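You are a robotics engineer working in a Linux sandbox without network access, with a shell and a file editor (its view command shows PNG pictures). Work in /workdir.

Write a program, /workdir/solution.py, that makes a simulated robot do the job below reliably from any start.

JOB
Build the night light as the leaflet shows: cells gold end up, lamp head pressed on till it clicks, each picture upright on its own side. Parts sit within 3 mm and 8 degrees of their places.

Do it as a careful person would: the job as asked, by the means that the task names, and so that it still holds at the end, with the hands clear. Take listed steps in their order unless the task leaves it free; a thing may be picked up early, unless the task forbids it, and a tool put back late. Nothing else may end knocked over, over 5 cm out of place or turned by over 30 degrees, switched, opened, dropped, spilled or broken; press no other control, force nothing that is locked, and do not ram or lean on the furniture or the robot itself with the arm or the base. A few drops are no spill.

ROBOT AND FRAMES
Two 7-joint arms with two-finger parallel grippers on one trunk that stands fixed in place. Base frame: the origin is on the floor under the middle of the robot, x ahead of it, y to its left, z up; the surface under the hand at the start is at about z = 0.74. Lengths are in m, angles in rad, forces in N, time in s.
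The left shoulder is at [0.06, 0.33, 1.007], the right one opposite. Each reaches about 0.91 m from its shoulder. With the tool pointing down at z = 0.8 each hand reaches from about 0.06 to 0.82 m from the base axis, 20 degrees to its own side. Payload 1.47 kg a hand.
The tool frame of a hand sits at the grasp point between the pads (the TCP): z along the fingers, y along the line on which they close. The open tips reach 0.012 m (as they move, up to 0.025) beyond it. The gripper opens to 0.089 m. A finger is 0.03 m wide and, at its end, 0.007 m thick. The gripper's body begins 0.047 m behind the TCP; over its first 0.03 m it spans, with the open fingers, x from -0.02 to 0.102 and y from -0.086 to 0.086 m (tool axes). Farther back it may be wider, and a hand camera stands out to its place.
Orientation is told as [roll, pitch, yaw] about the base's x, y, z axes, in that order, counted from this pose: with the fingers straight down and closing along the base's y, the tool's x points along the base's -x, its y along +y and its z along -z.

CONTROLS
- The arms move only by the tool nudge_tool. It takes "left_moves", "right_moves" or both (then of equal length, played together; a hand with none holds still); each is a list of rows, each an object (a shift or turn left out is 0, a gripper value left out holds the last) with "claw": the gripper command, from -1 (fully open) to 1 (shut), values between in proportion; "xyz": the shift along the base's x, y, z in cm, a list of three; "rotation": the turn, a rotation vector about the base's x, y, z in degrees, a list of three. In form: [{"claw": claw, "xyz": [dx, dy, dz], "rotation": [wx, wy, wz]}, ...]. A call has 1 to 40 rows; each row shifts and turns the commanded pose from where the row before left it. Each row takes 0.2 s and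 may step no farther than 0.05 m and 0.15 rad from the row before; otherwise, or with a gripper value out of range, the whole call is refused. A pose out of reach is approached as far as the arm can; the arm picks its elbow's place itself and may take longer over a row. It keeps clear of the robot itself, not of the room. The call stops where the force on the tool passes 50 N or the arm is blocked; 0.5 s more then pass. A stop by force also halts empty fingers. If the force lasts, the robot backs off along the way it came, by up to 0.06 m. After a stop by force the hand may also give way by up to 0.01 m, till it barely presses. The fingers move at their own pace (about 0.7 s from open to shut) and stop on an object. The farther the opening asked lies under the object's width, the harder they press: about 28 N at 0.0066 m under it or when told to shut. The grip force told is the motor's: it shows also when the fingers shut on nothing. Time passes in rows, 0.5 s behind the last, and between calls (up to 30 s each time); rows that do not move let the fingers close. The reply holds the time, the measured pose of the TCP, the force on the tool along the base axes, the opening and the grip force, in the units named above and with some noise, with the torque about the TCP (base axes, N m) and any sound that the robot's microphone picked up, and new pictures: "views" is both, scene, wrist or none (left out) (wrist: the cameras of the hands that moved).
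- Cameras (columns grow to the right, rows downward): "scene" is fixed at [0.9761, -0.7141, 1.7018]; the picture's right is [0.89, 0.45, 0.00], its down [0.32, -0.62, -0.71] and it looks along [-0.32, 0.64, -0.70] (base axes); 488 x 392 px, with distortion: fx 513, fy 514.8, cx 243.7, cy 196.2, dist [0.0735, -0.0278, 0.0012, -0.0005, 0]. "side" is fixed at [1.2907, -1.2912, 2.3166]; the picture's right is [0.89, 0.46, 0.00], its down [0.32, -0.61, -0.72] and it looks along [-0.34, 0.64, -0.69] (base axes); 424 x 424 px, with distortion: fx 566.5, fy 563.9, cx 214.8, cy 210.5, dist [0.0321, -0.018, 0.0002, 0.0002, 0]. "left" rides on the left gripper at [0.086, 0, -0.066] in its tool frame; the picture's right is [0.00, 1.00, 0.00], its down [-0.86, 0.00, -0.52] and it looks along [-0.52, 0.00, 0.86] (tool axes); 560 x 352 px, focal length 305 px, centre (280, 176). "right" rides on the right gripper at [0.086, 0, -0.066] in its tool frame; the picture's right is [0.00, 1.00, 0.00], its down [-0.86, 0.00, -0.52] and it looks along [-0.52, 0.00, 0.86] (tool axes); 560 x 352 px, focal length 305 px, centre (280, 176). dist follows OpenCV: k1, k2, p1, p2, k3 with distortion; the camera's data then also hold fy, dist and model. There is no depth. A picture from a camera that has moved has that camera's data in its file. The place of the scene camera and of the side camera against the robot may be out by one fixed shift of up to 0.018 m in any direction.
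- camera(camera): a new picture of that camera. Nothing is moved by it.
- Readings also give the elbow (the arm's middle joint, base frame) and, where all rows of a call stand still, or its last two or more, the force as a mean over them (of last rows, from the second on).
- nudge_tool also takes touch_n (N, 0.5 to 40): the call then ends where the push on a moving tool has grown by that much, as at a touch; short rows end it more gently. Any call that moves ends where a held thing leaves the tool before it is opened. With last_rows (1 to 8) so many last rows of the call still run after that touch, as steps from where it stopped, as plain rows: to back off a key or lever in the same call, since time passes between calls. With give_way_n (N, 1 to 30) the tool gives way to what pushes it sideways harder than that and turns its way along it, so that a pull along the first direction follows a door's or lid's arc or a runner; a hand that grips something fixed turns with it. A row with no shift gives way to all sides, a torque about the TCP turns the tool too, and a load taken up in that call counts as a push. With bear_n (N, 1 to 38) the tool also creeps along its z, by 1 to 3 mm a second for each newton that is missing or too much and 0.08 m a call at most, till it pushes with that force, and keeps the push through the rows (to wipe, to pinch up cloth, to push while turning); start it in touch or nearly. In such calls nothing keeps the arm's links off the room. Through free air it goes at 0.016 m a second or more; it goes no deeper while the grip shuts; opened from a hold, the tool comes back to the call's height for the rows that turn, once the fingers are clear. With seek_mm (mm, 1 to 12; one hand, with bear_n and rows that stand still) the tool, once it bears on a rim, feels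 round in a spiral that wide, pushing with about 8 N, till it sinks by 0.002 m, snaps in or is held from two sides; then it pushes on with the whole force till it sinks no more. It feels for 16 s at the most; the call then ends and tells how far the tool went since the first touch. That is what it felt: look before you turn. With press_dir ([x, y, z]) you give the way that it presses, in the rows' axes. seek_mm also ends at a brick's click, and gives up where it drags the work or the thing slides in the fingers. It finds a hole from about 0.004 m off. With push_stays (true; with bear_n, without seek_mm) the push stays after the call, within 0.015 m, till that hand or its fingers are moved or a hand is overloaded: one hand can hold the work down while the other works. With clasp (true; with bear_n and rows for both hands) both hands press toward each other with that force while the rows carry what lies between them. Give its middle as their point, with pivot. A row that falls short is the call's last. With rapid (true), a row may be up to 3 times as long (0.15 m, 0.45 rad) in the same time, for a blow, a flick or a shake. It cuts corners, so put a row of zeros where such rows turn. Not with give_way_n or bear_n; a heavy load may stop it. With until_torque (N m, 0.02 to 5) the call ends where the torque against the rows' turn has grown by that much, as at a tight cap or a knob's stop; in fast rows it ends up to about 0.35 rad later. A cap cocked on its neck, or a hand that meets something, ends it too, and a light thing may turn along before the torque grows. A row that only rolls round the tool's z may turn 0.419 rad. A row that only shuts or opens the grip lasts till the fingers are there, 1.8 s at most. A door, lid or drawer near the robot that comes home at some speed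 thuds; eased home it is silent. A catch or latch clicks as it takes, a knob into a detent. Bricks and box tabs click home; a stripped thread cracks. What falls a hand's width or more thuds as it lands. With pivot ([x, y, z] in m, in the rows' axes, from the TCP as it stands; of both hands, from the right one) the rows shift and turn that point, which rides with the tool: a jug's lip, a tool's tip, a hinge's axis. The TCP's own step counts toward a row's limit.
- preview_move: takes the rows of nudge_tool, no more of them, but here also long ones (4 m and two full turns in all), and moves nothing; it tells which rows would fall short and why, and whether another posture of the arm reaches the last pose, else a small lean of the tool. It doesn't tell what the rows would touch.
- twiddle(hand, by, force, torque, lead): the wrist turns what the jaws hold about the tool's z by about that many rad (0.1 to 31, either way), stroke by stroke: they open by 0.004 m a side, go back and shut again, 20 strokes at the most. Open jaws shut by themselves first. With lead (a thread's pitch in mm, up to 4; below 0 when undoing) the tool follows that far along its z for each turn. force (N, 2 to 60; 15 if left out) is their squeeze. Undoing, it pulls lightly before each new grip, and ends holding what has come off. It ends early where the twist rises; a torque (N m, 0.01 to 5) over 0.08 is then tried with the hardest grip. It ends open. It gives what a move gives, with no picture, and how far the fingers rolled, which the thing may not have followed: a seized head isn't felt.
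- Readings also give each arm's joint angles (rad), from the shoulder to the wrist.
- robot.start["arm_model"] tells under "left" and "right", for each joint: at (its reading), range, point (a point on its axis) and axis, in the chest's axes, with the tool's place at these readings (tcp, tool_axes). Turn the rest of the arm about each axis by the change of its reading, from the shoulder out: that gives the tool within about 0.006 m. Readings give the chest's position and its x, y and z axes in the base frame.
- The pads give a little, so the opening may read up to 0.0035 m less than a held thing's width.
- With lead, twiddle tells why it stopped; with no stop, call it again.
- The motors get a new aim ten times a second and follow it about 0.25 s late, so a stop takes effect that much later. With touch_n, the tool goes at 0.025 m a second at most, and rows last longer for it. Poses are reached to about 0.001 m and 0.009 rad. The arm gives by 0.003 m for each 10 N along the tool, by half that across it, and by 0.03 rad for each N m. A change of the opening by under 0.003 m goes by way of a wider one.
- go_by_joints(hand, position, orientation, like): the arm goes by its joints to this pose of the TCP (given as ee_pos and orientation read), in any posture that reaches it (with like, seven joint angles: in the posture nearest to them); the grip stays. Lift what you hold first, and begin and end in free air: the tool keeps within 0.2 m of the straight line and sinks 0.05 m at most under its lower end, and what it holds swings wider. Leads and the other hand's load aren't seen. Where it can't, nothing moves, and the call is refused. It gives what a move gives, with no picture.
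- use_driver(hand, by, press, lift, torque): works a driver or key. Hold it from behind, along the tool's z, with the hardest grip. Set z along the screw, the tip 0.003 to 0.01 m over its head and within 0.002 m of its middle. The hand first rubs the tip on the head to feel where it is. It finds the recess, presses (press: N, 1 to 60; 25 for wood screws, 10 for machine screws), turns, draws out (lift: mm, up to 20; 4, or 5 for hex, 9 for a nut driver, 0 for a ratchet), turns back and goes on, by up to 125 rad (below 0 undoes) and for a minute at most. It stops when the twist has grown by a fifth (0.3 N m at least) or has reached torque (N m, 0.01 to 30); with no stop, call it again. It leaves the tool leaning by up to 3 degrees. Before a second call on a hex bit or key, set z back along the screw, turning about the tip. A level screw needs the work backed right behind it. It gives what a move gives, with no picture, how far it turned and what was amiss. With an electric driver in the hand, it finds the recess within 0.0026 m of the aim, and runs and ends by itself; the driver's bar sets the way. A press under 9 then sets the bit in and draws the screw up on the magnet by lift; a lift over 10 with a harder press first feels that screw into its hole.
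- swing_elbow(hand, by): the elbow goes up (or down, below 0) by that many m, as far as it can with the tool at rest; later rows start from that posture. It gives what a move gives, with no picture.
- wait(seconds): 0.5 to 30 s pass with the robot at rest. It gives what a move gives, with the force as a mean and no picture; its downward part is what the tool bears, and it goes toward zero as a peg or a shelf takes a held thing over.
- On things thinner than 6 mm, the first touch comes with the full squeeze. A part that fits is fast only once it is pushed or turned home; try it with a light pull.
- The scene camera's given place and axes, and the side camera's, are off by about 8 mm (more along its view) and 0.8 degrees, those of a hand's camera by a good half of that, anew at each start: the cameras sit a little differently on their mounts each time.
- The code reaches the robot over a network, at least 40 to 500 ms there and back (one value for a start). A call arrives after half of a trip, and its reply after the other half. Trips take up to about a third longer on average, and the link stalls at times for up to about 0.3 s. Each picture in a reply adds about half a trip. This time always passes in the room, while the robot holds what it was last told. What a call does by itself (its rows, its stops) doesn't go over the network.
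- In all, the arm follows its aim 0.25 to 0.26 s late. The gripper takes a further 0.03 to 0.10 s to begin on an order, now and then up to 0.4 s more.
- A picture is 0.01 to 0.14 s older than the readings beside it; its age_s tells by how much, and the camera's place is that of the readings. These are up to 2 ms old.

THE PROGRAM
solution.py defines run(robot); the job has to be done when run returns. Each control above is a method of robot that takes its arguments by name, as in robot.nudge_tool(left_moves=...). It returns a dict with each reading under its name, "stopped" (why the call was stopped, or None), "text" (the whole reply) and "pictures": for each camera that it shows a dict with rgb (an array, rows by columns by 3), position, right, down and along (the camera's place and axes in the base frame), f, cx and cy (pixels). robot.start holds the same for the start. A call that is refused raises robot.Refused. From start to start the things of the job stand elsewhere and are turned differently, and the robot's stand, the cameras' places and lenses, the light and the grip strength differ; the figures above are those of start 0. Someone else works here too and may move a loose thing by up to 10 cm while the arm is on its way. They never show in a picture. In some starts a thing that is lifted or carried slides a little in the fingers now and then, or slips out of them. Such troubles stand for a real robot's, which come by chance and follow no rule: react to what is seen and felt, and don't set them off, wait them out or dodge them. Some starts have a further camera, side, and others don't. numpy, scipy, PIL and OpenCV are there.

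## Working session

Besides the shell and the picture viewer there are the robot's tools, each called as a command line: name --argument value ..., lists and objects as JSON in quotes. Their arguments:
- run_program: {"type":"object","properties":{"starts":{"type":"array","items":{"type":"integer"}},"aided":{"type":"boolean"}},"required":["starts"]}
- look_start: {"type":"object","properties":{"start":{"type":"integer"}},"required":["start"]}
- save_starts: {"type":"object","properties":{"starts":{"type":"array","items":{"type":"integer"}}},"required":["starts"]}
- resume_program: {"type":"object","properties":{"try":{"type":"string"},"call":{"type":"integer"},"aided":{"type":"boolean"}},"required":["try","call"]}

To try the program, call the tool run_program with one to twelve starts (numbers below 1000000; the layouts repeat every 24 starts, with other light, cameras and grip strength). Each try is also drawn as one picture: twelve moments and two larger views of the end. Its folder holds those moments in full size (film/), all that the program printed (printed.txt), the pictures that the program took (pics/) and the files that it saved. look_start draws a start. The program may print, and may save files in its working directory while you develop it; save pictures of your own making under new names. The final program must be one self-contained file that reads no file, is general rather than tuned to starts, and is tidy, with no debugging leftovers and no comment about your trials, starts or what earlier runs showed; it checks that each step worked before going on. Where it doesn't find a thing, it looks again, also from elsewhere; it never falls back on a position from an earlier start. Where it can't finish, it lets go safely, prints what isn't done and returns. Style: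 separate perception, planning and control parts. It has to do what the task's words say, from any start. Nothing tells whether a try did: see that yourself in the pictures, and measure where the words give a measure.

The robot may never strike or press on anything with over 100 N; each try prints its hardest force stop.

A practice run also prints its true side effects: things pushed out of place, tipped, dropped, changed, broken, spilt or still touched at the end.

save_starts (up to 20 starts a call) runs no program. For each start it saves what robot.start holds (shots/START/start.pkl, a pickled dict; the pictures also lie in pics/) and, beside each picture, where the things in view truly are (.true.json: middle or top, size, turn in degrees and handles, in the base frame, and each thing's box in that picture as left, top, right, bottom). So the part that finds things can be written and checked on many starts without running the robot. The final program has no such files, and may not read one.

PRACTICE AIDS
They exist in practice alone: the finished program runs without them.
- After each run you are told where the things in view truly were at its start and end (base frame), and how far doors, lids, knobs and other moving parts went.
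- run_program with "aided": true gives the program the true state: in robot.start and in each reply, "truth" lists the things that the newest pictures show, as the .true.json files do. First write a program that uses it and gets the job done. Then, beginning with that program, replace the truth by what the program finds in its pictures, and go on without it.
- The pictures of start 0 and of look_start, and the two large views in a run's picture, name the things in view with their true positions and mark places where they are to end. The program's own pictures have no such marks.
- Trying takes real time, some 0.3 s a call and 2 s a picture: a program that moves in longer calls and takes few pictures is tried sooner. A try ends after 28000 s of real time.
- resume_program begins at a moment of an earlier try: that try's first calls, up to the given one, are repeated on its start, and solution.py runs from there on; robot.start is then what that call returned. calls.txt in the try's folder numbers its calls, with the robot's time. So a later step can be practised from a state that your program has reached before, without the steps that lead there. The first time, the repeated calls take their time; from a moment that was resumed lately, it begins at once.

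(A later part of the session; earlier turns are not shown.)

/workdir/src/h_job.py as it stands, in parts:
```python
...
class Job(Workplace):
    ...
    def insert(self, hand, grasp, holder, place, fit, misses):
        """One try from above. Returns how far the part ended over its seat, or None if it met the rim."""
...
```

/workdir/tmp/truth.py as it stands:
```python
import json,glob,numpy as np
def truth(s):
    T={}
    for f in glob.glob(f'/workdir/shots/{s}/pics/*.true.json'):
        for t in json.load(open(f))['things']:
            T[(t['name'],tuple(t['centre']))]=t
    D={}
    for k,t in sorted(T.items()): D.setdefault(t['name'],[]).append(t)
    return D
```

```bash
cd /workdir && cat src/d_arm.py src/e_plan.py src/f_hand.py
```

```text
# ----------------------------------------------------------------------------
# Planning: what the arms can reach
# ----------------------------------------------------------------------------

FINGERS_DOWN = np.diag([-1.0, 1.0, -1.0])


def tool_rotation(heading, tilt=0.0, roll=0.0):
    """The camera faces along heading; a tilt above 0 raises it over the fingers."""
    return Rotation.from_euler("xyz", [roll, tilt, heading]).as_matrix() @ FINGERS_DOWN


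def tool_angles(T):
    """Roll, tilt and heading of a tool pose."""
    return Rotation.from_matrix(T[:3, :3] @ FINGERS_DOWN).as_euler("xyz")


def straight(A, B, stride=0.04, twist=0.12):
    """Poses on the straight way from A to B, without A."""
    shift, angle = (B - A)[:3, 3], turn_vector(B[:3, :3] @ A[:3, :3].T)
    count = int(max(norm(shift) / stride, norm(angle) / twist)) + 1
    return [pose(A[:3, 3] + share * shift, turn(share * angle) @ A[:3, :3]) for share in np.arange(1, count + 1) / count]


class Arm:
    """Kinematics of one arm. Postures have the elbow straight up; methods take one pose or a stack of them."""

    def __init__(self, start, hand):
        model = start["arm_model"][hand]
        chest = pose(start["chest position"], np.array(start["chest axes"]).T)
        undo, self.points, self.axes = chest, [], []
        for angle, point, axis in zip(model["at"], model["point"], unit(np.array(model["axis"]))):
            self.points.append(apply(undo, point))
            self.axes.append(undo[:3, :3] @ axis)
            undo = undo @ about(point, -angle * axis)
        self.home = undo @ pose(model["tcp"], np.array(model["tool_axes"]).T)
        self.shoulder, elbow, wrist = self.points[1::2]
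        self.upper, self.fore, self.flange = elbow - self.shoulder, wrist - elbow, self.home[:3, 3] - wrist
        self.sense = np.sign(self.axes[0][2])
        self.limits = np.array(model["range"]).T

    def azimuth(self, point):
        return np.arctan2(point[1] - self.shoulder[1], point[0] - self.shoulder[0])

    def tool_at(self, joints):
        turns = [about(point, angle * axis) for point, axis, angle in zip(self.points, self.axes, joints)]
        return functools.reduce(np.matmul, turns) @ self.home

    def posture(self, T):
        """The joint angles for a tool pose, and the reach that is left."""
        a, b = norm(self.upper), norm(self.fore)
        axis = T[..., :3, 2]
        flange = T[..., :3, 3] - self.flange[2] * axis - self.shoulder
        forearm = unit(flange)
        for _ in range(6):
            wrist = flange + self.flange[0] * unit(forearm - (forearm * axis).sum(-1, keepdims=True) * axis)
            span = np.clip(norm(wrist), abs(a - b) + 0.01, a + b - 1e-4)
            drop = np.arctan2(norm(wrist[..., :2]), wrist[..., 2])
            lean = drop - np.arccos((a * a + span * span - b * b) / (2 * a * span)) - np.arctan2(*self.upper[::2])
            pitch = drop + np.arccos((b * b + span * span - a * a) / (2 * b * span)) - np.arctan2(*self.fore[::2])
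            out = unit(wrist * [1, 1, 0])
            forearm = out * np.sin(pitch)[..., None] + Z * np.cos(pitch)[..., None]
        side = np.cross(Z, out)
        W = np.stack([np.cross(side, forearm), side, forearm], -2) @ T[..., :3, :3] * [-1, -1, 1]
        joints = [self.sense * np.arctan2(out[..., 1], out[..., 0]), lean, 0 * lean, pitch - lean,
                  self.sense * np.arctan2(W[..., 1, 2], W[..., 0, 2]), np.arccos(np.clip(W[..., 2, 2], -1, 1)),
                  self.sense * np.arctan2(W[..., 2, 1], -W[..., 2, 0])]
        return np.stack(joints, -1), a + b - norm(wrist)

    def strain(self, T):
        """About 0 for an easy pose, more near a limit, infinite out of reach."""
        q, spare = self.posture(T)
        inside = np.all((q > self.limits[0] + 0.14) & (q < self.limits[1] - 0.14), -1)
        possible = inside & (spare > 5 * MM) & (np.abs(q[..., 4]) < 1.7) & (q[..., 5] > 0.25)
        excess = [1 - spare / 0.03, np.abs(q[..., 6]) - 2.3, 2.5 * (0.55 - q[..., 5]), 2 * (q[..., 3] - 2.6)]
        return np.where(possible, sum(np.maximum(e, 0) ** 2 for e in excess) + 0.02 * np.abs(q[..., 6]), np.inf)

# ----------------------------------------------------------------------------
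# Planning: grasps and paths
# ----------------------------------------------------------------------------

class Obstacles:
    """The surfaces of the things in the way, as points."""

    def __init__(self, things):
        points = np.vstack([np.zeros((0, 3))] + [apply(thing.pose, thing.shape.surface) for thing in things])
        self.points = points[np.argsort(points[:, 2])]

    def clearance(self, solids, enough=25 * MM, table=True):
        """The least distance from the solids to anything, below 0 if they cut into it."""
        least = enough
        for frame, half, is_round in solids:
            centre, R = frame[:3, 3], frame[:3, :3]
            extent = np.abs(R) @ half
            if table:
                least = min(least, centre[2] - extent[2] - TABLE)
            extent += max(least, 0)
            near = self.points[np.searchsorted(self.points[:, 2], centre[2] - extent[2]):] - centre
            near = near[(np.abs(near[:, 0]) < extent[0]) & (np.abs(near[:, 1]) < extent[1])] @ R
            if len(near):
                out = np.c_[norm(near[:, :2]) - half[0], np.abs(near[:, 2]) - half[2]] if is_round else np.abs(near) - half
                least = min(least, np.min(norm(np.maximum(out, 0)) + np.minimum(out.max(1), 0)))
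        return least


class Grasp:
    """A way to hold a part: the tool's pose on it, the width held, and the opening to come and go with."""

    def __init__(self, point, depth, width, play, heading=0, tilt=0, offset=0, cost=0.0, short=0):
        self.short = short * MM
        self.width, self.opening = width * MM, min(width + 2 * play, 89) * MM
        R = tool_rotation(np.radians(heading), np.radians(tilt))
        self.local = pose(np.array(point) * MM - R @ (offset * MM, 0, finger_reach(self.width) - depth * MM), R)
        self.cost = cost + (tilt / 35) ** 2 + abs(offset) / 40


class Fit:
    """How a kind of part goes into its place. Heights are over its seat, in mm; forces in N."""

    def __init__(self, lift, hover, entry, safe, play, touch, force):
        self.lift = lift * MM       # lifts it out of its holder
        self.hover = hover * MM     # where it is aimed
        self.entry = entry * MM     # where it would meet the rim
        self.safe = safe * MM       # this far in, it stays when let go
        self.play = play * MM       # how far beside the middle it still goes in
        self.touch, self.force = touch, force   # to stop at on the rim, and once it is in


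FITS = {"cell": Fit(24, 28, 18, 9, 1.0, 7, 8), "lamp": Fit(20, 49, 39, 26, 2.0, 7, 20),
        "post": Fit(24, 22, 13, 7, 1.0, 9, 9), "panel": Fit(34, 128, 110, 40, 0.8, 4, 9),
        "frame": Fit(20, 19, 9, 5, 1.5, 5, 9), "roof": Fit(20, 20, 10, 5, 1.2, 6, 9)}
HOLDER_FITS = {"cell": Fit(24, 22, 12, 7, 1.0, 6, 6), "post": Fit(24, 22, 12, 7, 1.0, 8, 8),
               "panel": Fit(34, 36, 24, 12, 0.8, 4, 6)}
PRESS_POINTS = {kind: np.array(point, float) for kind, point in dict(
    cell=(0, 0, 50), lamp=(0, 0, 63), post=(0, 0, 119), panel=(0, 0, 109), frame=(0, 45, 11), roof=(0, 0, 46.5)).items()}
APPROACH = 40 * MM      # the last straight stretch down to a grasp
OVERSHOOT = 6 * MM      # how far beyond its seat a part is sent, so that it is felt to arrive
TILTS = (0, -12, 12, 24, 35, 45, 55)


def grasps_for(kind):
    if kind == "cell":
        return [Grasp((0, 0, 38), 10, 14, 6, 0, tilt, offset) for tilt in TILTS for offset in (0, -7, 7)]
    if kind == "lamp":
        return [Grasp((0, 0, 39), 12, 46, 8, 0, tilt) for tilt in TILTS]
    if kind == "post":
        return [Grasp((0, 0, 95), 15, 18, 6, heading, tilt) for tilt in TILTS for heading in (0, 90, 180, 270)]
    if kind == "panel":
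        return ([Grasp((x, 0, 96), 13, 3, 7, 0, tilt, cost=x / 40) for tilt in TILTS for x in (0, 14)]
                + [Grasp((0, 0, 102), 7, 84, 3, 90, tilt, cost=0.6, short=28 + tilt / 5) for tilt in (0, 12, 24, 32, 40)])
    if kind == "frame":
        return [Grasp((0, 45.5, 6), 4, 31, 7, heading) for heading in (0, 180)]
    return [Grasp((0, 0, 39.5), 7, 17.4, 7, heading, tilt) for tilt in TILTS for heading in (0, 22.5, 45, 67.5)]


def crowding(obstacles, grasp, tool):
    """The cost of how near the hand comes to other things at a tool pose; infinite if it is too near."""
    fingers = obstacles.clearance(finger_shape(grasp.width, grasp.opening).at(tool), 5 * MM, table=False)
    body = obstacles.clearance(hand_shape(grasp.opening).at(tool), 18 * MM) if fingers > 1.2 * MM else 0
    return (1 - fingers / (5 * MM)) ** 2 + (1 - body / (18 * MM)) ** 2 if body > 5 * MM else np.inf


def best_stance(arm, obstacles, grasp, poses, lift, affordable):
    """Of the poses that a part may have, the best for grasping it and going straight up: its cost and index."""
    tools = poses @ grasp.local
    strains = arm.strain(tools) + arm.strain(shifted(tools, Z * lift))
    best = np.inf, None
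    for k in np.argsort(strains):
        if strains[k] >= min(best[0], affordable):
            break
        cost = strains[k] + crowding(obstacles, grasp, tools[k])
        if cost < best[0]:
            best = cost, k
    return best


def lowest(solids):
    return np.min(solids["frame"][:, 2, 3] - (np.abs(solids["frame"][:, 2, :3]) * solids["half"]).sum(1))


def route(arm, obstacles, body, A, B, joints, arrival=0.0):
    """A way from A to B that keeps the body (solids in the tool frame) clear, or None.

    It goes straight up to a first pose, by the joints to a second, no lower than arrival, and straight down;
    those two poses are returned.
    """

    def room(T):
        return obstacles.clearance(placed(body, T))

    def raised(T, height):
        if height < T[2, 3] + 5 * MM:
            return T
        inward = unit((arm.shoulder - T[:3, 3]) * [1, 1, 0])
        options = np.array([shifted(T, Z * (height - T[2, 3]) + inward * step) for step in np.arange(0, 0.3, 0.01)])
        return options[np.argmax(arm.strain(options) < max(arm.strain(T), 0.8))]

    def is_free(T, widening):
        return room(T) >= min([22 * MM] + [gap + widening * norm((T - end)[:3, 3]) for gap, end in ends]) - 2 * MM

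    ends = [(room(T), T) for T in (A, B)]
    for height in np.arange(min(A[2, 3], B[2, 3]), 1.25, 0.02):
        first, second = raised(A, height), raised(B, max(height, arrival))
        start, end = joints + wrap(arm.posture(first)[0] - arm.posture(A)[0]), arm.posture(second)[0]
        count = int(np.abs(end - start) @ (35, 35, 35, 25, 15, 15, 6)) + 2
        if (all(T is origin or np.isfinite(arm.strain(T)) for T, origin in ((first, A), (second, B)))
                and all(is_free(arm.tool_at(q), 0.15) for q in np.linspace(start, end, count)[1:-1])
                and all(is_free(T, 0) for T in straight(A, first, 0.02) + straight(B, second, 0.02))):
            return first, second
    return None


def next_aim(misses, play):
    """Where to aim beside a hole's measured place, given the offsets at which the part met the rim."""
    if not misses:
        return np.zeros(3)
    steps = np.arange(-16, 17) * 0.25 * MM
    offsets = grid(steps, steps, [0])

    def enters(aim):
        return 1 / (1 + (norm(offsets - aim) / play) ** 6)

    chance = 1 / (1 + (norm(offsets) / MM) ** 2) ** 2
    for miss in misses:
        chance *= 1 - 0.9 * enters(miss * [1, 1, 0])
    return max(offsets[::2], key=lambda aim: chance @ enters(aim))

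# ----------------------------------------------------------------------------
# Control: one arm with its gripper and camera
# ----------------------------------------------------------------------------

FULL_OPENING = 89 * MM
STILL = {"xyz": [0.0, 0.0, 0.0]}
GIVE = 0.8 * MM     # how far the arm stays behind its command for each newton that it presses down with


class Setback(Exception):
    """A step did not go as planned."""


class Hand:
    def __init__(self, robot, name):
        self.robot, self.name = robot, name
        self.arm, self.camera = Arm(robot.start, name), Camera()
        self.mount = Thing(name + " hand", Shape())    # what the hand holds rides on this
        self.bias = np.zeros(3)                        # from the readings to the camera's stated place
        self.grip_gap, self.sounds = 0.0, ""
        self.note(robot.start)

    def note(self, reply):
        self.reply = reply
        if self.name in (reply.get("pictures") or {}):
            self.view = View(reply["pictures"][self.name], self.camera, self.gap)
            self.bias += (self.view.tool - self.tool)[:3, 3]
        self.mount.pose = self.tool
        self.sounds += str(reply.get("heard", ""))
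        if self.held and self.gap < max(self.grip_gap - 5 * MM, self.grip_gap / 2):
            part = self.held
            part.lose()
            raise Setback(f"the {part.name} slipped out of the fingers")

    def read(self, key):
        return np.array(self.reply[f"{self.name}_{key}"], float)

    @property
    def tool(self):
        roll, tilt, heading = self.read("orientation")
        return pose(self.read("ee_pos") + self.bias + self.camera.offset, tool_rotation(heading, tilt, roll))

    @property
    def gap(self):
        return round(float(self.read("finger_gap")), 4)

    @property
    def push(self):
        """The force with which it presses down."""
        return self.read("mean force" if f"{self.name}_mean force" in self.reply else "ft_force")[2]

    @property
    def pads(self):
        return self.tool @ pose(Z * (finger_reach(self.gap) - 12 * MM))

    @property
    def held(self):
        return self.mount.children[0] if self.mount.children else None

    def body(self):
        """The solids of the hand and what it holds, in the tool frame."""
        solids = [finger_shape(self.gap).solids, hand_shape(self.gap).solids]
        return np.concatenate(solids + [thing.shape.at(thing.local) for thing in self.mount.children])

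    def send(self, rows, **options):
        """Plays rows and returns why they were stopped, if they were."""
        for first in range(0, len(rows), 40):
            self.note(self.robot.nudge_tool(**{self.name + "_moves": rows[first:first + 40]}, **options))
            if self.reply["stopped"]:
                return self.reply["stopped"]
        return None

    def move(self, target, **options):
        """Goes straight to a tool pose."""
        self.ease()
        poses = [self.tool] + straight(self.tool, target)
        rows = [{"xyz": ((B - A)[:3, 3] * 100).tolist(),
                 "rotation": np.degrees(turn_vector(B[:3, :3] @ A[:3, :3].T)).tolist()} for A, B in zip(poses, poses[1:])]
        self.send(rows, **options)
        self.check_arrival(target)

    def swing(self, target):
        """Goes to a tool pose by the joints, which also sets the elbow up again."""
        try:
            self.note(self.robot.go_by_joints(
                hand=self.name, position=(target[:3, 3] - self.bias - self.camera.offset).tolist(),
                orientation=tool_angles(target).tolist(), like=self.arm.posture(target)[0].tolist()))
        except self.robot.Refused as refusal:
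            raise Setback(f"the {self.name} arm's move was refused: {refusal}")
        self.check_arrival(target)

    def check_arrival(self, target):
        if self.reply["stopped"] or norm((self.tool - target)[:3, 3]) > 10 * MM:
            raise Setback(f"the {self.name} arm fell short: {self.reply['stopped'] or 'out of reach'}")

    def rise(self, height, stride=5 * MM, **options):
        """Goes straight up or down from where the tool is, in rows of that length."""
        height += GIVE * self.push * (self.push > 1.5)
        count = int(abs(height) / stride) + 1
        return self.send([{"xyz": [0.0, 0.0, height * 100 / count]}] * count, **options)

    def lower(self, height, entry, end, force):
        """Lowers what it holds from one height to another, slowly about the entry and at the end, till it meets that force."""
        rows, height = [], height - GIVE * self.push * (self.push > 1.5)
        while height > end + 0.1 * MM:
            fast = min(height - max(end, 0) - 10 * MM, 40 * MM) if height < entry - 10 * MM else 0
            step = min(max(fast, 1.5 * MM), height - end)
            rows.append({"xyz": [0.0, 0.0, -step * 100]})
            height -= step
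        self.send(rows, touch_n=force)

    def ease(self):
        """Stops pressing."""
        if self.push > 2:
            self.rise(0)

    def trim(self, target, point, within=0.7 * MM):
        """Corrects the tool's pose until that point of its frame is close to where it should be."""
        for gain in (1.0, 0.7, 0.6, 0.5):
            error = apply(target, point) - apply(self.tool, point)
            twist = turn_vector(target[:3, :3] @ self.tool[:3, :3].T)
            if norm(error * [1, 1, 0.4]) < within and norm(twist) < 0.012:
                return
            R = turn(twist * gain * (norm(twist) > 0.006)) @ self.tool[:3, :3]
            self.move(pose(apply(self.tool, point) + gain * error - R @ point, R))

    def look(self):
        self.send([STILL], views="wrist")
        return self.view

    def set_opening(self, opening):
        if abs(self.gap - opening) > 1.5 * MM:
            self.send([{"claw": claw_for(opening)}])

    def grip(self, part, width):
        """Shuts the fingers on a part and says whether they found its width."""
        self.send([{"claw": 1.0}])
        if not max(width - 4 * MM, width / 2) < self.gap < width + 3 * MM:
            return False
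        self.grip_gap = self.gap
        part.attach(self.mount, inverse(self.tool) @ part.pose)
        return True

    def release(self, opening):
        self.ease()
        part = self.held
        if part:
            part.attach(None, part.pose)
        self.set_opening(opening)


def claw_for(opening):
    return float(np.clip(1 - 2 * opening / FULL_OPENING, -1, 1))
```

```bash
cd /workdir && cat src/g_move.py src/h_job.py
```

```text
# ----------------------------------------------------------------------------
# Control: moving about and looking
# ----------------------------------------------------------------------------

MOUNT_SPREAD = np.array([0.004] * 3 + [0.007] * 3)
FOUND = 0.55        # the confidence that a search has to reach
IN_PLACE = 0.62     # the support that a thing has where it is thought to be


class Moved(Setback):
    """A thing was found at another place."""


class Workplace:
    """Both hands and what they know of the table."""

    def __init__(self, robot):
        self.robot, self.kit = robot, Kit()
        self.eyes = Eyes(self.kit)
        self.hands = [Hand(robot, name) for name in HANDS]
        self.active = None
        self.usual_support = {}

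    # Moving

    def obstacles(self, *but):
        return Obstacles(thing for thing in self.kit.known()
                         if thing not in but and all(thing.root is not hand.mount for hand in self.hands))

    def go(self, hand, target, watch=None):
        """Takes the hand to a pose, after the other one has made way."""
        if self.active is not hand:
            for other in self.hands:
                if other is not hand:
                    self.park(other)
            self.active = hand
        self.travel(hand, target, watch)

    def park(self, hand):
        target = pose((0.33, np.sign(hand.arm.shoulder[1]) * 0.45, 1.09), tool_rotation(np.pi))
        if norm(hand.tool - target).max() > 0.02:
            self.travel(hand, target)

    def travel(self, hand, target, watch=None):
        """Goes up, across and down. Before it goes lower than the top of watch, it looks that this is in its place."""
        hand.ease()
        here, body = hand.tool, hand.body()
        dip = watch.top() + 8 * MM - lowest(placed(body, target)) if watch else 0
        way = route(hand.arm, self.obstacles(), body, here, target, hand.read("joint angles"), target[2, 3] + dip)
        if way is None:
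            raise Setback(f"there is no free way for the {hand.name} arm")
        if way[0] is not here:
            hand.move(way[0])
        hand.swing(way[1])
        if dip > 15 * MM:
            self.follow(hand, hand.look(), watch)
        if way[1] is not target:
            hand.move(target, **({"touch_n": 8} if hand.held else {}))

    # Looking

    def look_down(self, hand, spot, height):
        arm = hand.arm
        azimuth = arm.azimuth(spot)
        R = tool_rotation(azimuth + np.pi, np.radians(31))
        for distance in np.arange(max(norm((spot - arm.shoulder)[:2]), 0.42), 0.3, -0.02):
            eye = np.r_[arm.shoulder[:2] + distance * np.array([np.cos(azimuth), np.sin(azimuth)]), height]
            target = pose(eye - R @ CAMERA_MOUNT[:3, 3], R)
            if arm.strain(target) < 0.5:
                break
        self.go(hand, target)
        return hand.look()

    def look_around(self, hand, point, distance=0.2):
        """Views of a point from several sides, as far as the hand gets there."""
        views, obstacles = [], self.obstacles()
        for turned in (-1.9, 0.0, 1.9):
            heading = hand.arm.azimuth(point) + np.pi + turned
            for tilt, far in itertools.product((0, 20, 40), (distance, distance + 0.05, distance + 0.1)):
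                R = tool_rotation(heading, np.radians(tilt if turned == 0 else 0))
                target = pose(point - R @ apply(CAMERA_MOUNT, Z * far), R)
                if hand.arm.strain(target) < 0.7 and obstacles.clearance(placed(hand.body(), target)) > 0.02:
                    self.go(hand, target)
                    views.append(hand.look())
                    break
        return views

    def nearest_hand(self, point):
        return min(self.hands, key=lambda hand: norm((point - hand.arm.shoulder)[:2]) - 0.1 * (hand is self.active))

    def find(self, thing, centre, radius, views):
        """Searches the views for a thing on the table, adding views from other places till it is found."""
        for x, y in ((0, 0), (-1, 1), (-1, -1), (1, -1), (1, 1), (0, 0)):
            if len(views) > 1:
                before, confidence = thing.pose, self.eyes.search(views, thing, centre, radius)
                log("search", thing.name, confidence, thing.pose[:3, 3])
                if confidence > FOUND:
                    return
                thing.pose = before
            spot = centre + np.array([x, y, 0]) * radius / 2
            views.append(self.look_down(self.nearest_hand(spot), spot, 1.15))
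        raise Setback(f"the {thing.name} was not found")

    def follow(self, hand, view, thing):
        """Measures a thing on the table again. If it is not there, looks for it and raises Moved."""
        before = thing.pose
        enough = min(IN_PLACE, 0.85 * self.usual_support.get(thing, 1))
        self.eyes.fit([view], {thing: self.eyes.on_table(thing)}, reaches=(4, 3, 2, 1.5))
        support, count = self.eyes.support([view], thing)
        if support < enough and count > 30:
            thing.pose = before
            self.eyes.locate([view], thing)
            support, count = self.eyes.support([view], thing)
        log("follow", thing.name, (thing.pose - before)[:3, 3] * 1000, np.degrees(wrap(yaw_of(thing.pose) - yaw_of(before))), support, count)
        if count <= 30:
            thing.pose = before
        elif support < enough:
            thing.pose = before
            show(self, view, "gone")
            views = []
            self.find(thing, before[:3, 3], 0.16, views)
            thing.pose = min(thing.pose @ symmetries(thing.shape), key=lambda T: abs(wrap(yaw_of(T) - yaw_of(before))))
            if norm((thing.pose - before)[:3, 3]) < 4 * MM:
                self.usual_support[thing] = support
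            raise Moved(f"the {thing.name} keeps moving")

    # The first survey

    def survey(self):
        """Finds all things and calibrates the hand cameras on them."""
        kit, scene = self.kit, self.robot.start["pictures"]["scene"]
        middle = scene["position"] + scene["along"] * (TABLE + 0.04 - scene["position"][2]) / scene["along"][2]
        for hand in self.hands:
            hand.rise(max(1.09 - hand.tool[2, 3], 0), 0.04)
        left, right = self.hands
        views = [self.look_down(hand, middle + (x, y, 0), 1.17)
                 for hand, x, y in ((left, -0.12, 0.1), (left, 0.1, 0.1), (right, -0.1, -0.15), (right, 0.12, -0.15))]
        for thing in kit.loose:
            self.find(thing, middle, 0.45, views)
        for hand in (right, left):
            views += self.look_around(hand, apply(kit.base.pose, Z * 0.02))
        tray_middle = apply(kit.tray.pose, (0, 0.027, 0.09))
        views += self.look_around(self.nearest_hand(tray_middle), tray_middle)
        spreads = {left.camera: np.r_[MOUNT_SPREAD, 0, 0, 0.004], right.camera: np.r_[MOUNT_SPREAD, 0.002, 0.002, 0.004]}
        self.eyes.fit(views, {thing: self.eyes.on_table(thing) for thing in (kit.base, kit.frame, kit.tray, kit.rack)},
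                      spreads, reaches=(10, 8, 6, 4, 3, 2, 1.5, 1.5))
        for hand in self.hands:
            hand.camera.calibrated = True
            hand.mount.pose = hand.tool
            log("camera", hand.name, hand.camera.error * 1000)
        for thing in (kit.lamp, kit.roof, kit.leaflet):
            self.eyes.locate(views, thing)
        for thing in kit.loose:
            log("found", thing.name, thing.pose[:3, 3], np.degrees(yaw_of(thing.pose)), self.eyes.confidence(views, thing))
        self.eyes.find_tab(views)
        self.eyes.sort_panels(views)
        for post in kit.posts:
            self.eyes.find_grooves(views, post)

# ----------------------------------------------------------------------------
# Control: the job
# ----------------------------------------------------------------------------

class Job(Workplace):
    def __init__(self, robot):
        super().__init__(robot)
        self.done = []

    def plan(self, part, place):
        """The cheapest way to bring a part to a place on the base: cost, hand, grasp and the part's turn."""
        obstacles, best, fit = self.obstacles(part), (np.inf, None, None, None), FITS[part.kind]
        turns = symmetries(part.shape)
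        for grasp, hand in itertools.product(sorted(grasps_for(part.kind), key=lambda grasp: grasp.cost), self.hands):
            cost = grasp.cost + 0.08 * (hand is not self.active)
            pick, k = best_stance(hand.arm, obstacles, grasp, part.pose @ turns, APPROACH, best[0] - cost)
            if k is not None:
                put, _ = best_stance(hand.arm, obstacles, grasp, shifted(self.kit.base.pose @ place @ turns, Z * grasp.short),
                                     fit.hover - grasp.short, best[0] - cost - pick)
                if cost + pick + put < best[0]:
                    best = cost + pick + put, hand, grasp, turns[k]
        return best

    def choose(self, parts, places):
        """Shares out a step's places among like parts, and takes the hardest pair first."""
        plans = {(i, j): self.plan(part, place) for (i, part), (j, place) in itertools.product(enumerate(parts), enumerate(places))
                 if part.name == parts[j].name}
        shares = [list(enumerate(order)) for order in itertools.permutations(range(len(parts)))]
        share = min((pairs for pairs in shares if all(pair in plans for pair in pairs)),
                    key=lambda pairs: sum(min(plans[pair][0], 20) for pair in pairs))
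        possible = [pair for pair in share if np.isfinite(plans[pair][0])]
        if not possible:
            raise Setback(f"no grasp reaches both the {parts[0].name} and its place")
        pair = max(possible, key=lambda pair: plans[pair][0])
        log("cost", plans[pair][0])
        return pair, plans[pair][1:]

    def pick(self, hand, part, grasp):
        tips = Z * finger_reach(grasp.width)
        self.go(hand, shifted(part.pose @ grasp.local, Z * APPROACH), watch=part.root)
        hand.set_opening(grasp.opening)
        view = hand.look()
        self.follow(hand, view, part.root)
        show(self, view, "pick")
        target = part.pose @ grasp.local
        hand.trim(shifted(target, Z * APPROACH), tips, 1.2 * MM)
        hand.rise((target - hand.tool)[2, 3], touch_n=4)
        if hand.tool[2, 3] > target[2, 3] + 4 * MM:
            self.let_go(hand, grasp)
            raise Setback(f"the fingers met something on their way to the {part.name}")
        hand.trim(target, tips, 1.0 * MM)
        if not hand.grip(part, grasp.width):
            self.let_go(hand, grasp)
            raise Setback(f"the fingers missed the {part.name}")
        log("gripped", hand.gap, part.local[:3, 3] * 1000, inverse(grasp.local)[:3, 3] * 1000)
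        hand.rise(FITS[part.kind].lift)
        self.measure_held(hand, hand.look())

    def measure_held(self, hand, view):
        part = hand.held
        before = part.pose
        support = self.eyes.in_hand(view, part, hand.pads)
        D = inverse(before) @ part.pose
        log("in hand", D[:3, 3] * 1000, np.degrees(turn_vector(D[:3, :3])), support)
        show(self, view, "held")

    def let_go(self, hand, grasp):
        hand.release(grasp.opening)
        hand.rise(APPROACH, 8 * MM)

    def put(self, hand, grasp, holder, place, fit):
        """Brings the held part into a place of a holder and lets go of it."""
        part, turns, misses = hand.held, symmetries(hand.held.shape), []
        for _ in range(4):
            _, k = best_stance(hand.arm, self.obstacles(), grasp, shifted(holder.pose @ place @ turns, Z * grasp.short),
                               fit.hover - grasp.short, np.inf)
            if k is None:
                raise Setback(f"the place of the {part.name} is out of reach")
            try:
                self.go(hand, shifted(holder.pose @ place @ turns[k] @ inverse(part.local), Z * fit.hover), watch=holder)
                while len(misses) < 9:
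                    height = self.insert(hand, grasp, holder, place @ turns[k], fit, misses)
                    if height is not None:
                        self.let_go(hand, grasp)
                        part.attach(holder, place @ turns[k])
                        return height
                break
            except Moved:
                continue
        raise Setback(f"the {part.name} does not go into its place")

    def insert(self, hand, grasp, holder, place, fit, misses):
        """One try from above. Returns how far the part ended over its seat, or None if it met the rim."""
        part = hand.held
        view = hand.look()
        self.follow(hand, view, holder)
        self.measure_held(hand, view)
        seated = holder.pose @ place

        def error():
            return (part.pose - seated)[:3, 3]

        aim = next_aim(misses, fit.play) + Z * fit.hover
        hand.trim(shifted(seated @ inverse(part.local), aim), part.local[:3, 3])
        log("  aim", aim * 1000, error() * 1000, np.degrees(turn_vector(part.pose[:3, :3] @ seated[:3, :3].T)))
        hand.lower(error()[2], fit.entry, grasp.short or -OVERSHOOT, fit.touch)
        log("  down", error() * 1000, hand.push)
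        if fit.entry - fit.safe > error()[2] > grasp.short + 3 * MM:
            hand.lower(error()[2], fit.entry, grasp.short or -OVERSHOOT, fit.force)
            log("  more", error() * 1000, hand.push)
        landed = error()
        if landed[2] < fit.entry - fit.safe and not grasp.short:
            hand.ease()
            self.measure_held(hand, hand.look())
            log("  seen", error() * 1000)
        if error()[2] < fit.entry - fit.safe:
            return error()[2] - grasp.short
        log("  MISS")
        misses.append(landed)
        hand.rise(fit.hover - error()[2])
        return None

    def inspect(self, hand, part, close_look):
        """Checks that a part sits in its place, and presses it home if it stands too high."""
        holder, place = part.parent, part.local
        views = [hand.look()] if close_look else []
        for _ in range(4):
            part.local = place
            views = views or self.look_around(hand, apply(part.pose, PRESS_POINTS[part.kind] * MM))
            self.eyes.fit(views, {holder: self.eyes.on_table(holder)})
            height, support = self.eyes.height_in_place(views, part)
            log("placed", height * 1000, support, len(views))
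            for view in views[:2]: show(self, view, "after")
            if support > IN_PLACE and height < 2 * MM:
                part.local = place
                return
            if not close_look:
                if support < IN_PLACE:
                    break
                self.press_home(part, height)
            views, close_look = [], False
        part.lose()
        raise Setback(f"the {part.name} does not sit in its place")

    def press_home(self, part, height):
        """Presses on a part with shut fingers."""
        obstacles, point = self.obstacles(part), PRESS_POINTS[part.kind]
        poses = part.pose @ symmetries(part.shape)
        poses = poses[poses[:, 2] @ np.r_[point * MM, 1] > np.max(poses[:, 2] @ np.r_[point * MM, 1]) - MM]
        options = []
        for tilt, heading, hand in itertools.product((0, 12, 24, 35), (0, 90, 180, 270), self.hands):
            grasp = Grasp(point, 0, 0, 0, heading, tilt)
            cost, k = best_stance(hand.arm, obstacles, grasp, poses, 0.02, np.inf)
            if k is not None:
                options.append((cost + grasp.cost + 0.1 * (hand is not self.active), hand, poses[k] @ grasp.local))
        if not options:
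            raise Setback(f"the {part.name} can't be pressed home")
        _, hand, target = min(options, key=lambda option: option[0])
        hand.set_opening(0)
        self.go(hand, shifted(target, Z * 0.02))
        hand.rise(-0.045 - height, 1.5 * MM, touch_n=FITS[part.kind].force + 8)
        hand.rise(0.03)

    def fit_one(self, parts, places):
        """Does one part of a step and returns the indices of that part and its place."""
        for part in parts:
            if part.pose is None:
                self.recover(part)
        (i, j), (hand, grasp, turned) = self.choose(parts, places)
        part = parts[i]
        log("==", part.name, hand.name, np.degrees(tool_angles(grasp.local)), grasp.width)
        part.pose = part.pose @ turned
        origin = part.parent, part.local
        try:
            self.pick(hand, part, grasp)
            height = self.put(hand, grasp, self.kit.base, places[j], FITS[part.kind])
        except Setback as setback:
            log("SETBACK", setback)
            if hand.held:
                self.put_back(hand, grasp, *origin)
            raise
        self.inspect(hand, part, abs(height) < 4 * MM)
        truth_log(self, part.name)
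        return i, j

    def put_back(self, hand, grasp, holder, place):
        part = hand.held
        if holder:
            self.put(hand, grasp, holder, place, HOLDER_FITS[part.kind])
            self.inspect(hand, part, True)
        else:
            self.go(hand, shifted(place @ inverse(part.local), Z * 0.025))
            hand.rise(-0.04, 2 * MM, touch_n=3)
            self.let_go(hand, grasp)
            part.pose = place

    def recover(self, part):
        dev_recover(self, part)

    def build(self):
        self.survey()
        for parts, places in self.kit.steps():
            parts, places, setbacks = list(parts), list(places), 0
            while parts:
                try:
                    i, j = self.fit_one(parts, places)
                    self.done.append(parts.pop(i))
                    places.pop(j)
                except Setback as setback:
                    log("SETBACK", setback)
                    setbacks += 1
                    if setbacks > 7:
                        raise
        for hand in self.hands:
            self.park(hand)
```

```bash
cd /workdir && cat tmp/harness.py tmp/exp2.py tmp/dev.py tmp/dry.py tmp/replay.py; ls runs | tail -30; nproc; free -g
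```

```text
# ---- development harness ----
import pickle, time, traceback
np.set_printoptions(precision=2, suppress=True, linewidth=200)
LOG = open('log.txt', 'w'); T0 = time.time(); SHOWN = []
def fmt(a):
    if isinstance(a, (float, np.floating)): return f'{a:.4g}'
    if isinstance(a, (tuple, list)): return '(' + ' '.join(map(fmt, a)) + ')'
    if isinstance(a, np.ndarray) and a.size and np.abs(a).max() < 1.3 and a.shape == (3,): return np.array2string(a, precision=4)
    return str(a)
NOTED = []
def log(*a):
    LOG.write(' '.join(map(fmt, a)) + '\n'); LOG.flush()
    if a[0] in ('SETBACK', '  MISS') and (a[0] == '  MISS' or str(a[1]) not in NOTED[-1:]): NOTED.append(str(a[1]) if len(a) > 1 else 'miss')
_init = View.__init__
def _keep(self, picture, camera, gap): _init(self, picture, camera, gap); self.picture, self.gap = picture, gap
View.__init__ = _keep
STATES = open('states.seq', 'wb')
def show(job, view, name, s=1.6):
    hand = [h for h in job.hands if h.camera is view.camera][0]; T = job.kit.things
    pickle.dump(dict(name=name, pic=view.picture, err=hand.camera.error.copy(), gap=view.gap, tool=view.tool, hand=hand.name,
        things=[(t.name, t.pose, T.index(t.parent) if t.parent in T else 'hand' if t.parent else None) for t in T]), STATES); STATES.flush()
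    im = cv2.resize((255 * (np.clip(view.image[:, :, ::-1], 0, 255) / 255.) ** .65).astype(np.uint8), None, fx=s, fy=s, interpolation=cv2.INTER_CUBIC)
    for t in job.kit.known():
        P, n = job.eyes.edges(view, t, False); sh, st = job.eyes.measure(view, P, n, 2)
        for p, a, b in zip(view.project(P), sh, st): cv2.circle(im, tuple((((p + .5) * s - .5) * 8).round().astype(int).tolist()), 8, (0, 255, 0) if abs(a) < 1.1 and b > .04 else (0, 0, 255), -1, cv2.LINE_AA, 3)
    SHOWN.append(name); cv2.imwrite(f'o{len(SHOWN):03d}_{name}.jpg', im, [cv2.IMWRITE_JPEG_QUALITY, 90]); log('   shown', len(SHOWN), name)
class Spy:
    def __init__(self, robot): self.r = robot; self.start = robot.start; self.Refused = robot.Refused; self.n = 0; self.rec = open('replies.pkl', 'wb'); pickle.dump(('start', {}, robot.start), self.rec)
    def __getattr__(self, k):
        def call(**kw):
            r = getattr(self.r, k)(**kw); self.n += 1; self.last = r
            pickle.dump((k, kw, r), self.rec); self.rec.flush()
            h = next((h for h in HANDS if h + '_moves' in kw), kw.get('hand'))
            if h and h + '_ee_pos' in r:
                rows = kw.get(h + '_moves', []); d = np.sum([x.get('xyz', [0, 0, 0]) for x in rows] + [[0, 0, 0]], 0) * 10
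                o = {a: b for a, b in kw.items() if not a.endswith('_moves')} if k == 'nudge_tool' else f"{k} e{np.round((np.array(r[h + '_ee_pos']) - kw.get('position', 0)) * 1000, 1)} q{np.round(r[h + '_joint angles'], 2)}"
                extra = [l[:110] for l in r['text'].split('\n') if l and not l.startswith(('t:', 'left_', 'right_', 'chest', 'stopped')) and 'joints allow' not in l]
                log(f'      #{self.n} {h[0]} {len(rows)}r', np.round(d, 1), [x['claw'] for x in rows if 'claw' in x] or '', o or '', '->', (np.array(r[h + '_ee_pos']) * 1000).round(1), 'F', np.round(r.get(h + '_mean force', r[h + '_ft_force']), 1), 'g', r[h + '_finger_gap'], (r['stopped'] or '')[:70], 't', r['t'], ' / '.join(extra)[:300] if (r['stopped'] or 'heard' in r['text'] or 'reach' in r['text'] or 'seek_mm' in kw) else '')
            return r
        return call
def truth_log(job, name):
    log('time', time.time() - T0, job.robot.last['t'])
    for t in job.robot.last.get('truth') or []:
        if name in t['name']: log('   truth', t['name'], np.array(t['centre']), t.get('yaw'), t.get('tilt'), t.get('foot_top_z'))

def dev_recover(job, part):
    log('LOST', part.name, part.last_seen[:3, 3], job.robot.last['text'][-400:])
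    spot = part.last_seen[:3, 3] * [1, 1, 0] + Z * TABLE
    for x, y in ((0, 0), (-0.1, 0.1), (-0.1, -0.1), (0.1, 0)):
        show(job, job.look_down(job.active, spot + (x, y, 0), 1.12), 'lost')
    raise RuntimeError('lost ' + part.name)

def run(robot):
    robot = Spy(robot)
    job = Job(robot)
    try:
        job.build()
    except Exception as e:
        log(traceback.format_exc()); print('END', repr(e)[:150])
    print(len(job.done), 'parts;', '; '.join(NOTED)[:300])
import sys,pickle,glob,re,time,os
sys.path.insert(0,'/workdir/tmp')
for f in sorted(glob.glob('/workdir/src/[a-f]_*.py')): exec(compile(open(f).read(),f,'exec'))
from truth import truth
from mont import mont
np.set_printoptions(precision=3,suppress=True,linewidth=170)
def overlay(eyes,view,things,s=2,spots=False,gamma=.65):
    im=cv2.resize((255*(np.clip(view.image[:,:,::-1],0,255)/255.)**gamma).astype(np.uint8),None,fx=s,fy=s,interpolation=cv2.INTER_CUBIC)
    for t in things:
        if t.pose is None: continue
        P,n=eyes.edges(view,t)
        sh,st=eyes.measure(view,P,n,2)
        for p,a,b in zip(view.project(P),sh,st): cv2.circle(im,tuple((((p+.5)*s-.5)*8).round().astype(int).tolist()),8,(0,255,0) if abs(a)<1.1 and b>.04 else (0,0,255),-1,cv2.LINE_AA,3)
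    return im
def truth_poses(s):
    D=truth(s%24); o={}
    def T(t,off=(0,0,0)): return upright(t['centre'][0],t['centre'][1],TABLE,np.radians(t['yaw']))@pose(off)
    for k,n,off in (('base','night light base',(0,.002,0)),('frame','top frame',(0,0,0)),('roof','lantern roof',(0,0,0)),('lamp','lamp head',(0,0,0)),('leaflet','night light leaflet',(0,-.0965,0))):
        if n in D: o[k]=T(D[n][0],off)
    o['rack']=T(D['cat panel'][0],(0,-.02,0))
    c=np.mean([t['centre'] for t in D['battery cell']],0) if 'battery cell' in D else None
    if c is not None: o['tray']=T({'centre':c,'yaw':D['battery cell'][0]['yaw']},(0,.055,0))
    return o
def cam_prior(first): return np.array([.004]*3+[.007]*3+([1e-5,1e-5,.004] if first else [.002,.002,.004]))
def load_survey(s):
    R=pickle.load(open('/workdir/tmp/surv_fit.pkl','rb'))[s]; D=pickle.load(open('/workdir/'+R['file'],'rb'))
    kit=Kit(); eyes=Eyes(kit); cams={h:Camera() for h in HANDS}
    for k,T in R['poses'].items(): getattr(kit,k).pose=T
    for h in HANDS: cams[h].error=R['cams'][h]; cams[h].calibrated=True
    return kit,eyes,[View(p,cams[h],.0888) for h,p in D['views']]
SURV=[0,3,7,9,12,13,15,17,19,20,23]
def crop(eyes,view,thing,r=.07,size=400,things=None,z=.02):
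    c=apply(thing.pose,[0,0,z]); p=view.project(c); d=apply(inverse(view.pose),c)[2]; rp=r/d*view.focal; s=size/2/rp
    M=np.array([[s,0,size/2-s*p[0]],[0,s,size/2-s*p[1]]])
    im=cv2.warpAffine((255*(np.clip(view.image[:,:,::-1],0,255)/255.)**.65).astype(np.uint8),M,(size,size),flags=cv2.INTER_CUBIC)
    for t in ([thing] if things is None else things):
        P,n=eyes.edges(view,t); sh,st=eyes.measure(view,P,n,2)
        for q,a,b in zip(view.project(P),sh,st): cv2.circle(im,tuple(((q*s+M[:,2])*8).round().astype(int).tolist()),8,(0,255,0) if abs(a)<1.1 and b>.04 else (0,0,255),-1,cv2.LINE_AA,3)
    return im
def replies(d):
    f=open(f'/workdir/runs/{d}/replies.pkl','rb'); R=[]
    while True:
        try: R.append(pickle.load(f))
        except EOFError: return R
def states(d):
    if os.path.exists(f'/workdir/runs/{d}/states.pkl'): return pickle.load(open(f'/workdir/runs/{d}/states.pkl','rb'))
    f=open(f'/workdir/runs/{d}/states.seq','rb'); R=[]
    while True:
        try: R.append(pickle.load(f))
        except EOFError: return R
def restore(S):
    kit=Kit(); eyes=Eyes(kit); cam=Camera(); cam.error=S['err'].copy(); cam.calibrated=True
    mount=Thing('hand',Shape(),S['tool']); held=None
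    for t,(name,T,p) in zip(kit.things,S['things']):
        t.attach(None,T); t.name=name
        if name.endswith(' panel'): t.shape=panel_shape(PANEL_COLOURS[name.split()[0]])
    for t,(name,T,p) in zip(kit.things,S['things']):
        if p is not None and T is not None:
            P=mount if p=='hand' else kit.things[p]; t.attach(P,inverse(S['tool'] if p=='hand' else S['things'][p][1])@T)
            if p=='hand': held=t
    return kit,eyes,View(S['pic'],cam,S['gap']),held
def zoom(eyes,view,things,box,s=5,dots=True):
    x0,y0,x1,y1=box; M=np.array([[s,0,-s*x0],[0,s,-s*y0]],float)
    im=cv2.warpAffine((255*(np.clip(view.image[:,:,::-1],0,255)/255.)**.55).astype(np.uint8),M,((x1-x0)*s,(y1-y0)*s),flags=cv2.INTER_CUBIC)
    for t in things if dots else []:
        P,n=eyes.edges(view,t,False); sh,st=eyes.measure(view,P,n,2)
        for q,a,b in zip(view.project(P),sh,st): cv2.circle(im,tuple(((q*s+M[:,2])*8).round().astype(int).tolist()),12,(0,255,0) if abs(a)<1.1 and b>.04 else (0,0,255),-1,cv2.LINE_AA,3)
    return im
def sheet(ims,cols,out='/workdir/tmp/m.png'):
    h=max(i.shape[0] for i in ims); w=max(i.shape[1] for i in ims)
    ims=[np.pad(i,((0,h-i.shape[0]+2),(0,w-i.shape[1]+2),(0,0))) for i in ims]
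    while len(ims)%cols: ims.append(np.zeros_like(ims[0]))
    cv2.imwrite(out,np.vstack([np.hstack(ims[i:i+cols]) for i in range(0,len(ims),cols)]))
"""kinematic dry run of the whole job with ideal arms and no vision"""
import sys,pickle,glob,time,copy
sys.path.insert(0,'/workdir/tmp')
exec(open('/workdir/tmp/dev.py').read())
for f in sorted(glob.glob('/workdir/src/[g-z]_*.py')): exec(compile(open(f).read(),f,'exec'))
OUT=[]
def log(*a):
    if a[0]=='cost': OUT.append('%.1f'%a[1])
    if a[0]=='==': OUT[-1]=f"{a[1][:2]}{a[2][0].upper()}{a[3][1]:.0f}{'e' if a[4]>.08 else ''}:"+OUT[-1]
    if a[0]=='SETBACK': OUT.append('<<%s>>'%a[1])
def show(*a): pass
def truth_log(*a): pass
class Mock:
    Refused=KeyError
    def __init__(s,n):
        s.start=pickle.load(open(f'/workdir/shots/{n}/start.pkl','rb')); s.state={k:v for k,v in s.start.items() if k!='pictures'}; s.arms={h:Arm(s.start,h) for h in HANDS}; s.job=None; s.calls=0; s.looks=0
    def get(s,h):
        r,t,y=s.state[h+'_orientation']; return pose(s.state[h+'_ee_pos'],tool_rotation(y,t,r))
    def set(s,h,T):
        s.state[h+'_ee_pos']=T[:3,3]; s.state[h+'_orientation']=tool_angles(T); s.state[h+'_joint angles']=s.arms[h].posture(T)[0]
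        if s.arms[h].posture(T)[1]<.002: OUT.append('<<reach %.0f>>'%(s.arms[h].posture(T)[1]*1000))
    def nudge_tool(s,**kw):
        h='left' if 'left_moves' in kw else 'right'; T=s.get(h); s.calls+=1; s.looks+='views' in kw
        hand=s.job.hands[HANDS.index(h)]
        for r in kw[h+'_moves']:
            T=pose(T[:3,3]+np.array(r.get('xyz',[0,0,0]))/100,turn(np.radians(r.get('rotation',[0.,0,0])))@T[:3,:3])
            if 'claw' in r: s.state[h+'_finger_gap']=max(.0445*(1-r['claw']),s.width if r['claw']==1 else 0)
        if 'touch_n' in kw and hand.held and sum(r['xyz'][2] for r in kw[h+'_moves'])<0 and 'rotation' not in r and s.short==0: T=shifted(T,Z*OVERSHOOT)
        s.set(h,T); return dict(s.state,stopped=None)
    def go_by_joints(s,hand,position,orientation,like):
        s.calls+=1; r,t,y=orientation; s.set(hand,pose(position,tool_rotation(y,t,r))); return dict(s.state,stopped=None)
def dry(n,change=None):
    OUT.clear(); rb=Mock(n); job=rb.job=Job(rb); kit=job.kit; truth=truth_poses(n); E=job.eyes
    if change: change(truth)
    def search(views,thing,c,r):
        thing.pose=([truth[k] for k in truth if getattr(kit,k) is thing]+[upright(3,3,TABLE)])[0]; return 1
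    def sort(views):
        P=list(kit.panels.values()); kit.panels=dict(moon=P[0],star=P[1],cat=P[2],cloud=P[3])
        for k,p in kit.panels.items(): p.name=k+' panel'
        OUT.append('views%d/%d'%tuple(sum(v.camera is h.camera for v in views) for h in job.hands))
    E.search=search; E.fit=E.locate=E.find_tab=E.find_grooves=lambda *a,**k:None; E.sort_panels=sort
    E.support=lambda *a:(1,100); E.confidence=E.in_hand=lambda *a:1; E.height_in_place=lambda *a:(0,1)
    pick=job.pick
    def p2(hand,part,grasp): rb.width=grasp.width; rb.short=grasp.short; pick(hand,part,grasp)
    job.pick=p2; t0=time.time()
    try: job.build()
    except Setback as e: OUT.append('FAIL')
    out=[o for i,o in enumerate(OUT) if i==0 or o!=OUT[i-1] or o[0]!='<']
    print(n,'%.0fs'%(time.time()-t0),rb.calls,rb.looks,' '.join(out),flush=True)
if __name__=='__main__':
    for n in sys.argv[1:]: dry(int(n))
"""replays a recorded run with its own solution.py and saves the state at each show()"""
import sys,pickle,os
d=sys.argv[1]; os.makedirs('/tmp/rp'+d,exist_ok=True); os.chdir('/tmp/rp'+d)
f=open(f'/workdir/runs/{d}/replies.pkl','rb'); R=[]
while True:
    try: R.append(pickle.load(f))
    except EOFError: break
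G={}; exec(open(f'/workdir/runs/{d}/solution.py').read(),G)
class Rb:
    start=R[0][2]; Refused=KeyError; n=0
    def __getattr__(s,k):
        def call(**kw):
            Rb.n+=1; assert R[Rb.n][0]==k; return R[Rb.n][2]
        return call
S=[]
def show(job,view,name,s=2):
    hand=[h for h in job.hands if h.camera is view.camera][0]; T=job.kit.things
    S.append(dict(name=name,pic=hand.reply['pictures'][hand.name],err=hand.camera.error.copy(),gap=hand.gap,tool=hand.tool,
      things=[(t.name,t.pose,T.index(t.parent) if t.parent in T else 'hand' if t.parent else None) for t in T]))
G['show']=show
G['run'](Rb())
pickle.dump(S,open(f'/workdir/runs/{d}/states.pkl','wb')); print(d,len(S))
003_start2
004_start0
005_start2
006_start2
007_start13
007_start19
008_start0
008_start12
008_start13
008_start15
008_start17
008_start20
008_start23
008_start3
008_start7
008_start9
009_start2
010_start0
010_start2
011_start0
011_start2
011_start20
011_start7
012_start100
012_start101
012_start102
012_start103
2
               total        used        free      shared  buff/cache   available
Mem:               3           0           3           0           0           3
Swap:              0           0           0
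```

```bash
cd /workdir && cat tmp/truth.py && python3 - <<'E'
import sys; sys.path.insert(0,'tmp')
from truth import truth
print([truth(s)['night light base'][0]['centre'][2] for s in range(24) if 'night light base' in truth(s)])
E
for r in 011_start0 011_start2 011_start20 011_start7 012_start100 012_start101 012_start102 012_start103; do echo $r; grep -E '^(camera|found)' runs/$r/log.txt | awk '{ if ($1=="camera") print; else printf "%s ", $NF } END {print ""}'; done; ls runs/012_start102 | head -20
```

```text
import json,glob,numpy as np
def truth(s):
    T={}
    for f in glob.glob(f'/workdir/shots/{s}/pics/*.true.json'):
        for t in json.load(open(f))['things']:
            T[(t['name'],tuple(t['centre']))]=t
    D={}
    for k,t in sorted(T.items()): D.setdefault(t['name'],[]).append(t)
    return D
[0.759, 0.759, 0.759, 0.759, 0.759, 0.759, 0.759, 0.759, 0.759, 0.759, 0.759, 0.759, 0.759, 0.759, 0.759, 0.759, 0.759, 0.759, 0.759, 0.759, 0.759, 0.759, 0.759, 0.759]
011_start0
camera left [-2.36 -2.67  6.4  -5.17 -0.96 -3.53 -0.    0.    0.1 ]
camera right [ 2.25  3.11 -8.65 -4.83 -5.13  2.04  0.36 -0.71  1.15]
0.8535 0.9276 0.9293 0.9185 0.9333 0.9312 0.7958 
011_start2
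camera left [-0.42 -2.68 -2.96 -8.09  6.06  2.19 -0.   -0.    0.37]
camera right [ 1.38 -1.05 -3.56 -0.1   6.54  7.4   0.28  1.05  1.13]
0.8469 0.9378 0.919 0.9396 0.9387 0.9131 0.8858 
011_start20
camera left [ 2.31  0.57 -4.11  3.53 -2.45  3.55 -0.    0.   -0.01]
camera right [-1.85  0.88 12.87 -0.77 -8.24 -4.6   0.87 -0.51  0.57]
0.8522 0.9292 0.9146 0.9381 0.808 0.9081 0.9047 
011_start7
camera left [ 0.15  0.18 -4.13 -5.1  -0.1  -6.7   0.    0.    0.56]
camera right [  6.98  -0.88 -11.9   -5.71   2.64  -4.9   -0.99  -0.08   1.21]
0.8531 0.9293 0.9132 0.9324 0.7205 0.8986 0.7786 
012_start100
camera left [-3.38  1.11  9.32 -1.93 -4.26 -5.83  0.   -0.    0.19]
camera right [-0.43  0.89 -4.56 -4.54  0.71  9.4  -0.74  0.46  1.54]
0.8469 0.9089 0.9184 0.91 0.8945 0.8959 0.8488 
012_start101
camera left [-3.45 -2.62  0.76  0.87 10.1   5.17 -0.    0.   -0.75]
camera right [-1.13 -1.46 -0.98 -2.37 -2.91 -2.04  1.23 -0.35  1.6 ]
0.8443 0.9095 0.9113 0.885 0.9088 0.9151 0.8181 
012_start102
camera left [ 1.46 -7.81  6.77  3.43 -4.1   9.63 -0.   -0.   13.74]
camera right [-1.93  2.29  0.6  -0.78  2.17 -7.15  0.95  1.25  1.51]
0.7035 0.7735 0.8557 0.7115 0.8779 0.7382 0.7366 
012_start103
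camera left [-2.55 -4.24 -1.29 -1.08  0.01  2.18 -0.   -0.    0.19]
camera right [-2.74  0.57  5.21 11.22 -7.53  0.08  1.97  1.22  0.8 ]
0.7765 0.9062 0.8689 0.9143 0.726 0.7887 0.7107 
calls.txt
film
film.png
log.txt
o001_gone.jpg
o002_pick.jpg
o003_held.jpg
o004_gone.jpg
o005_gone.jpg
o006_held.jpg
o007_held.jpg
o008_held.jpg
o009_held.jpg
o010_held.jpg
o011_held.jpg
o012_held.jpg
o013_held.jpg
o014_held.jpg
o015_held.jpg
o016_held.jpg
```

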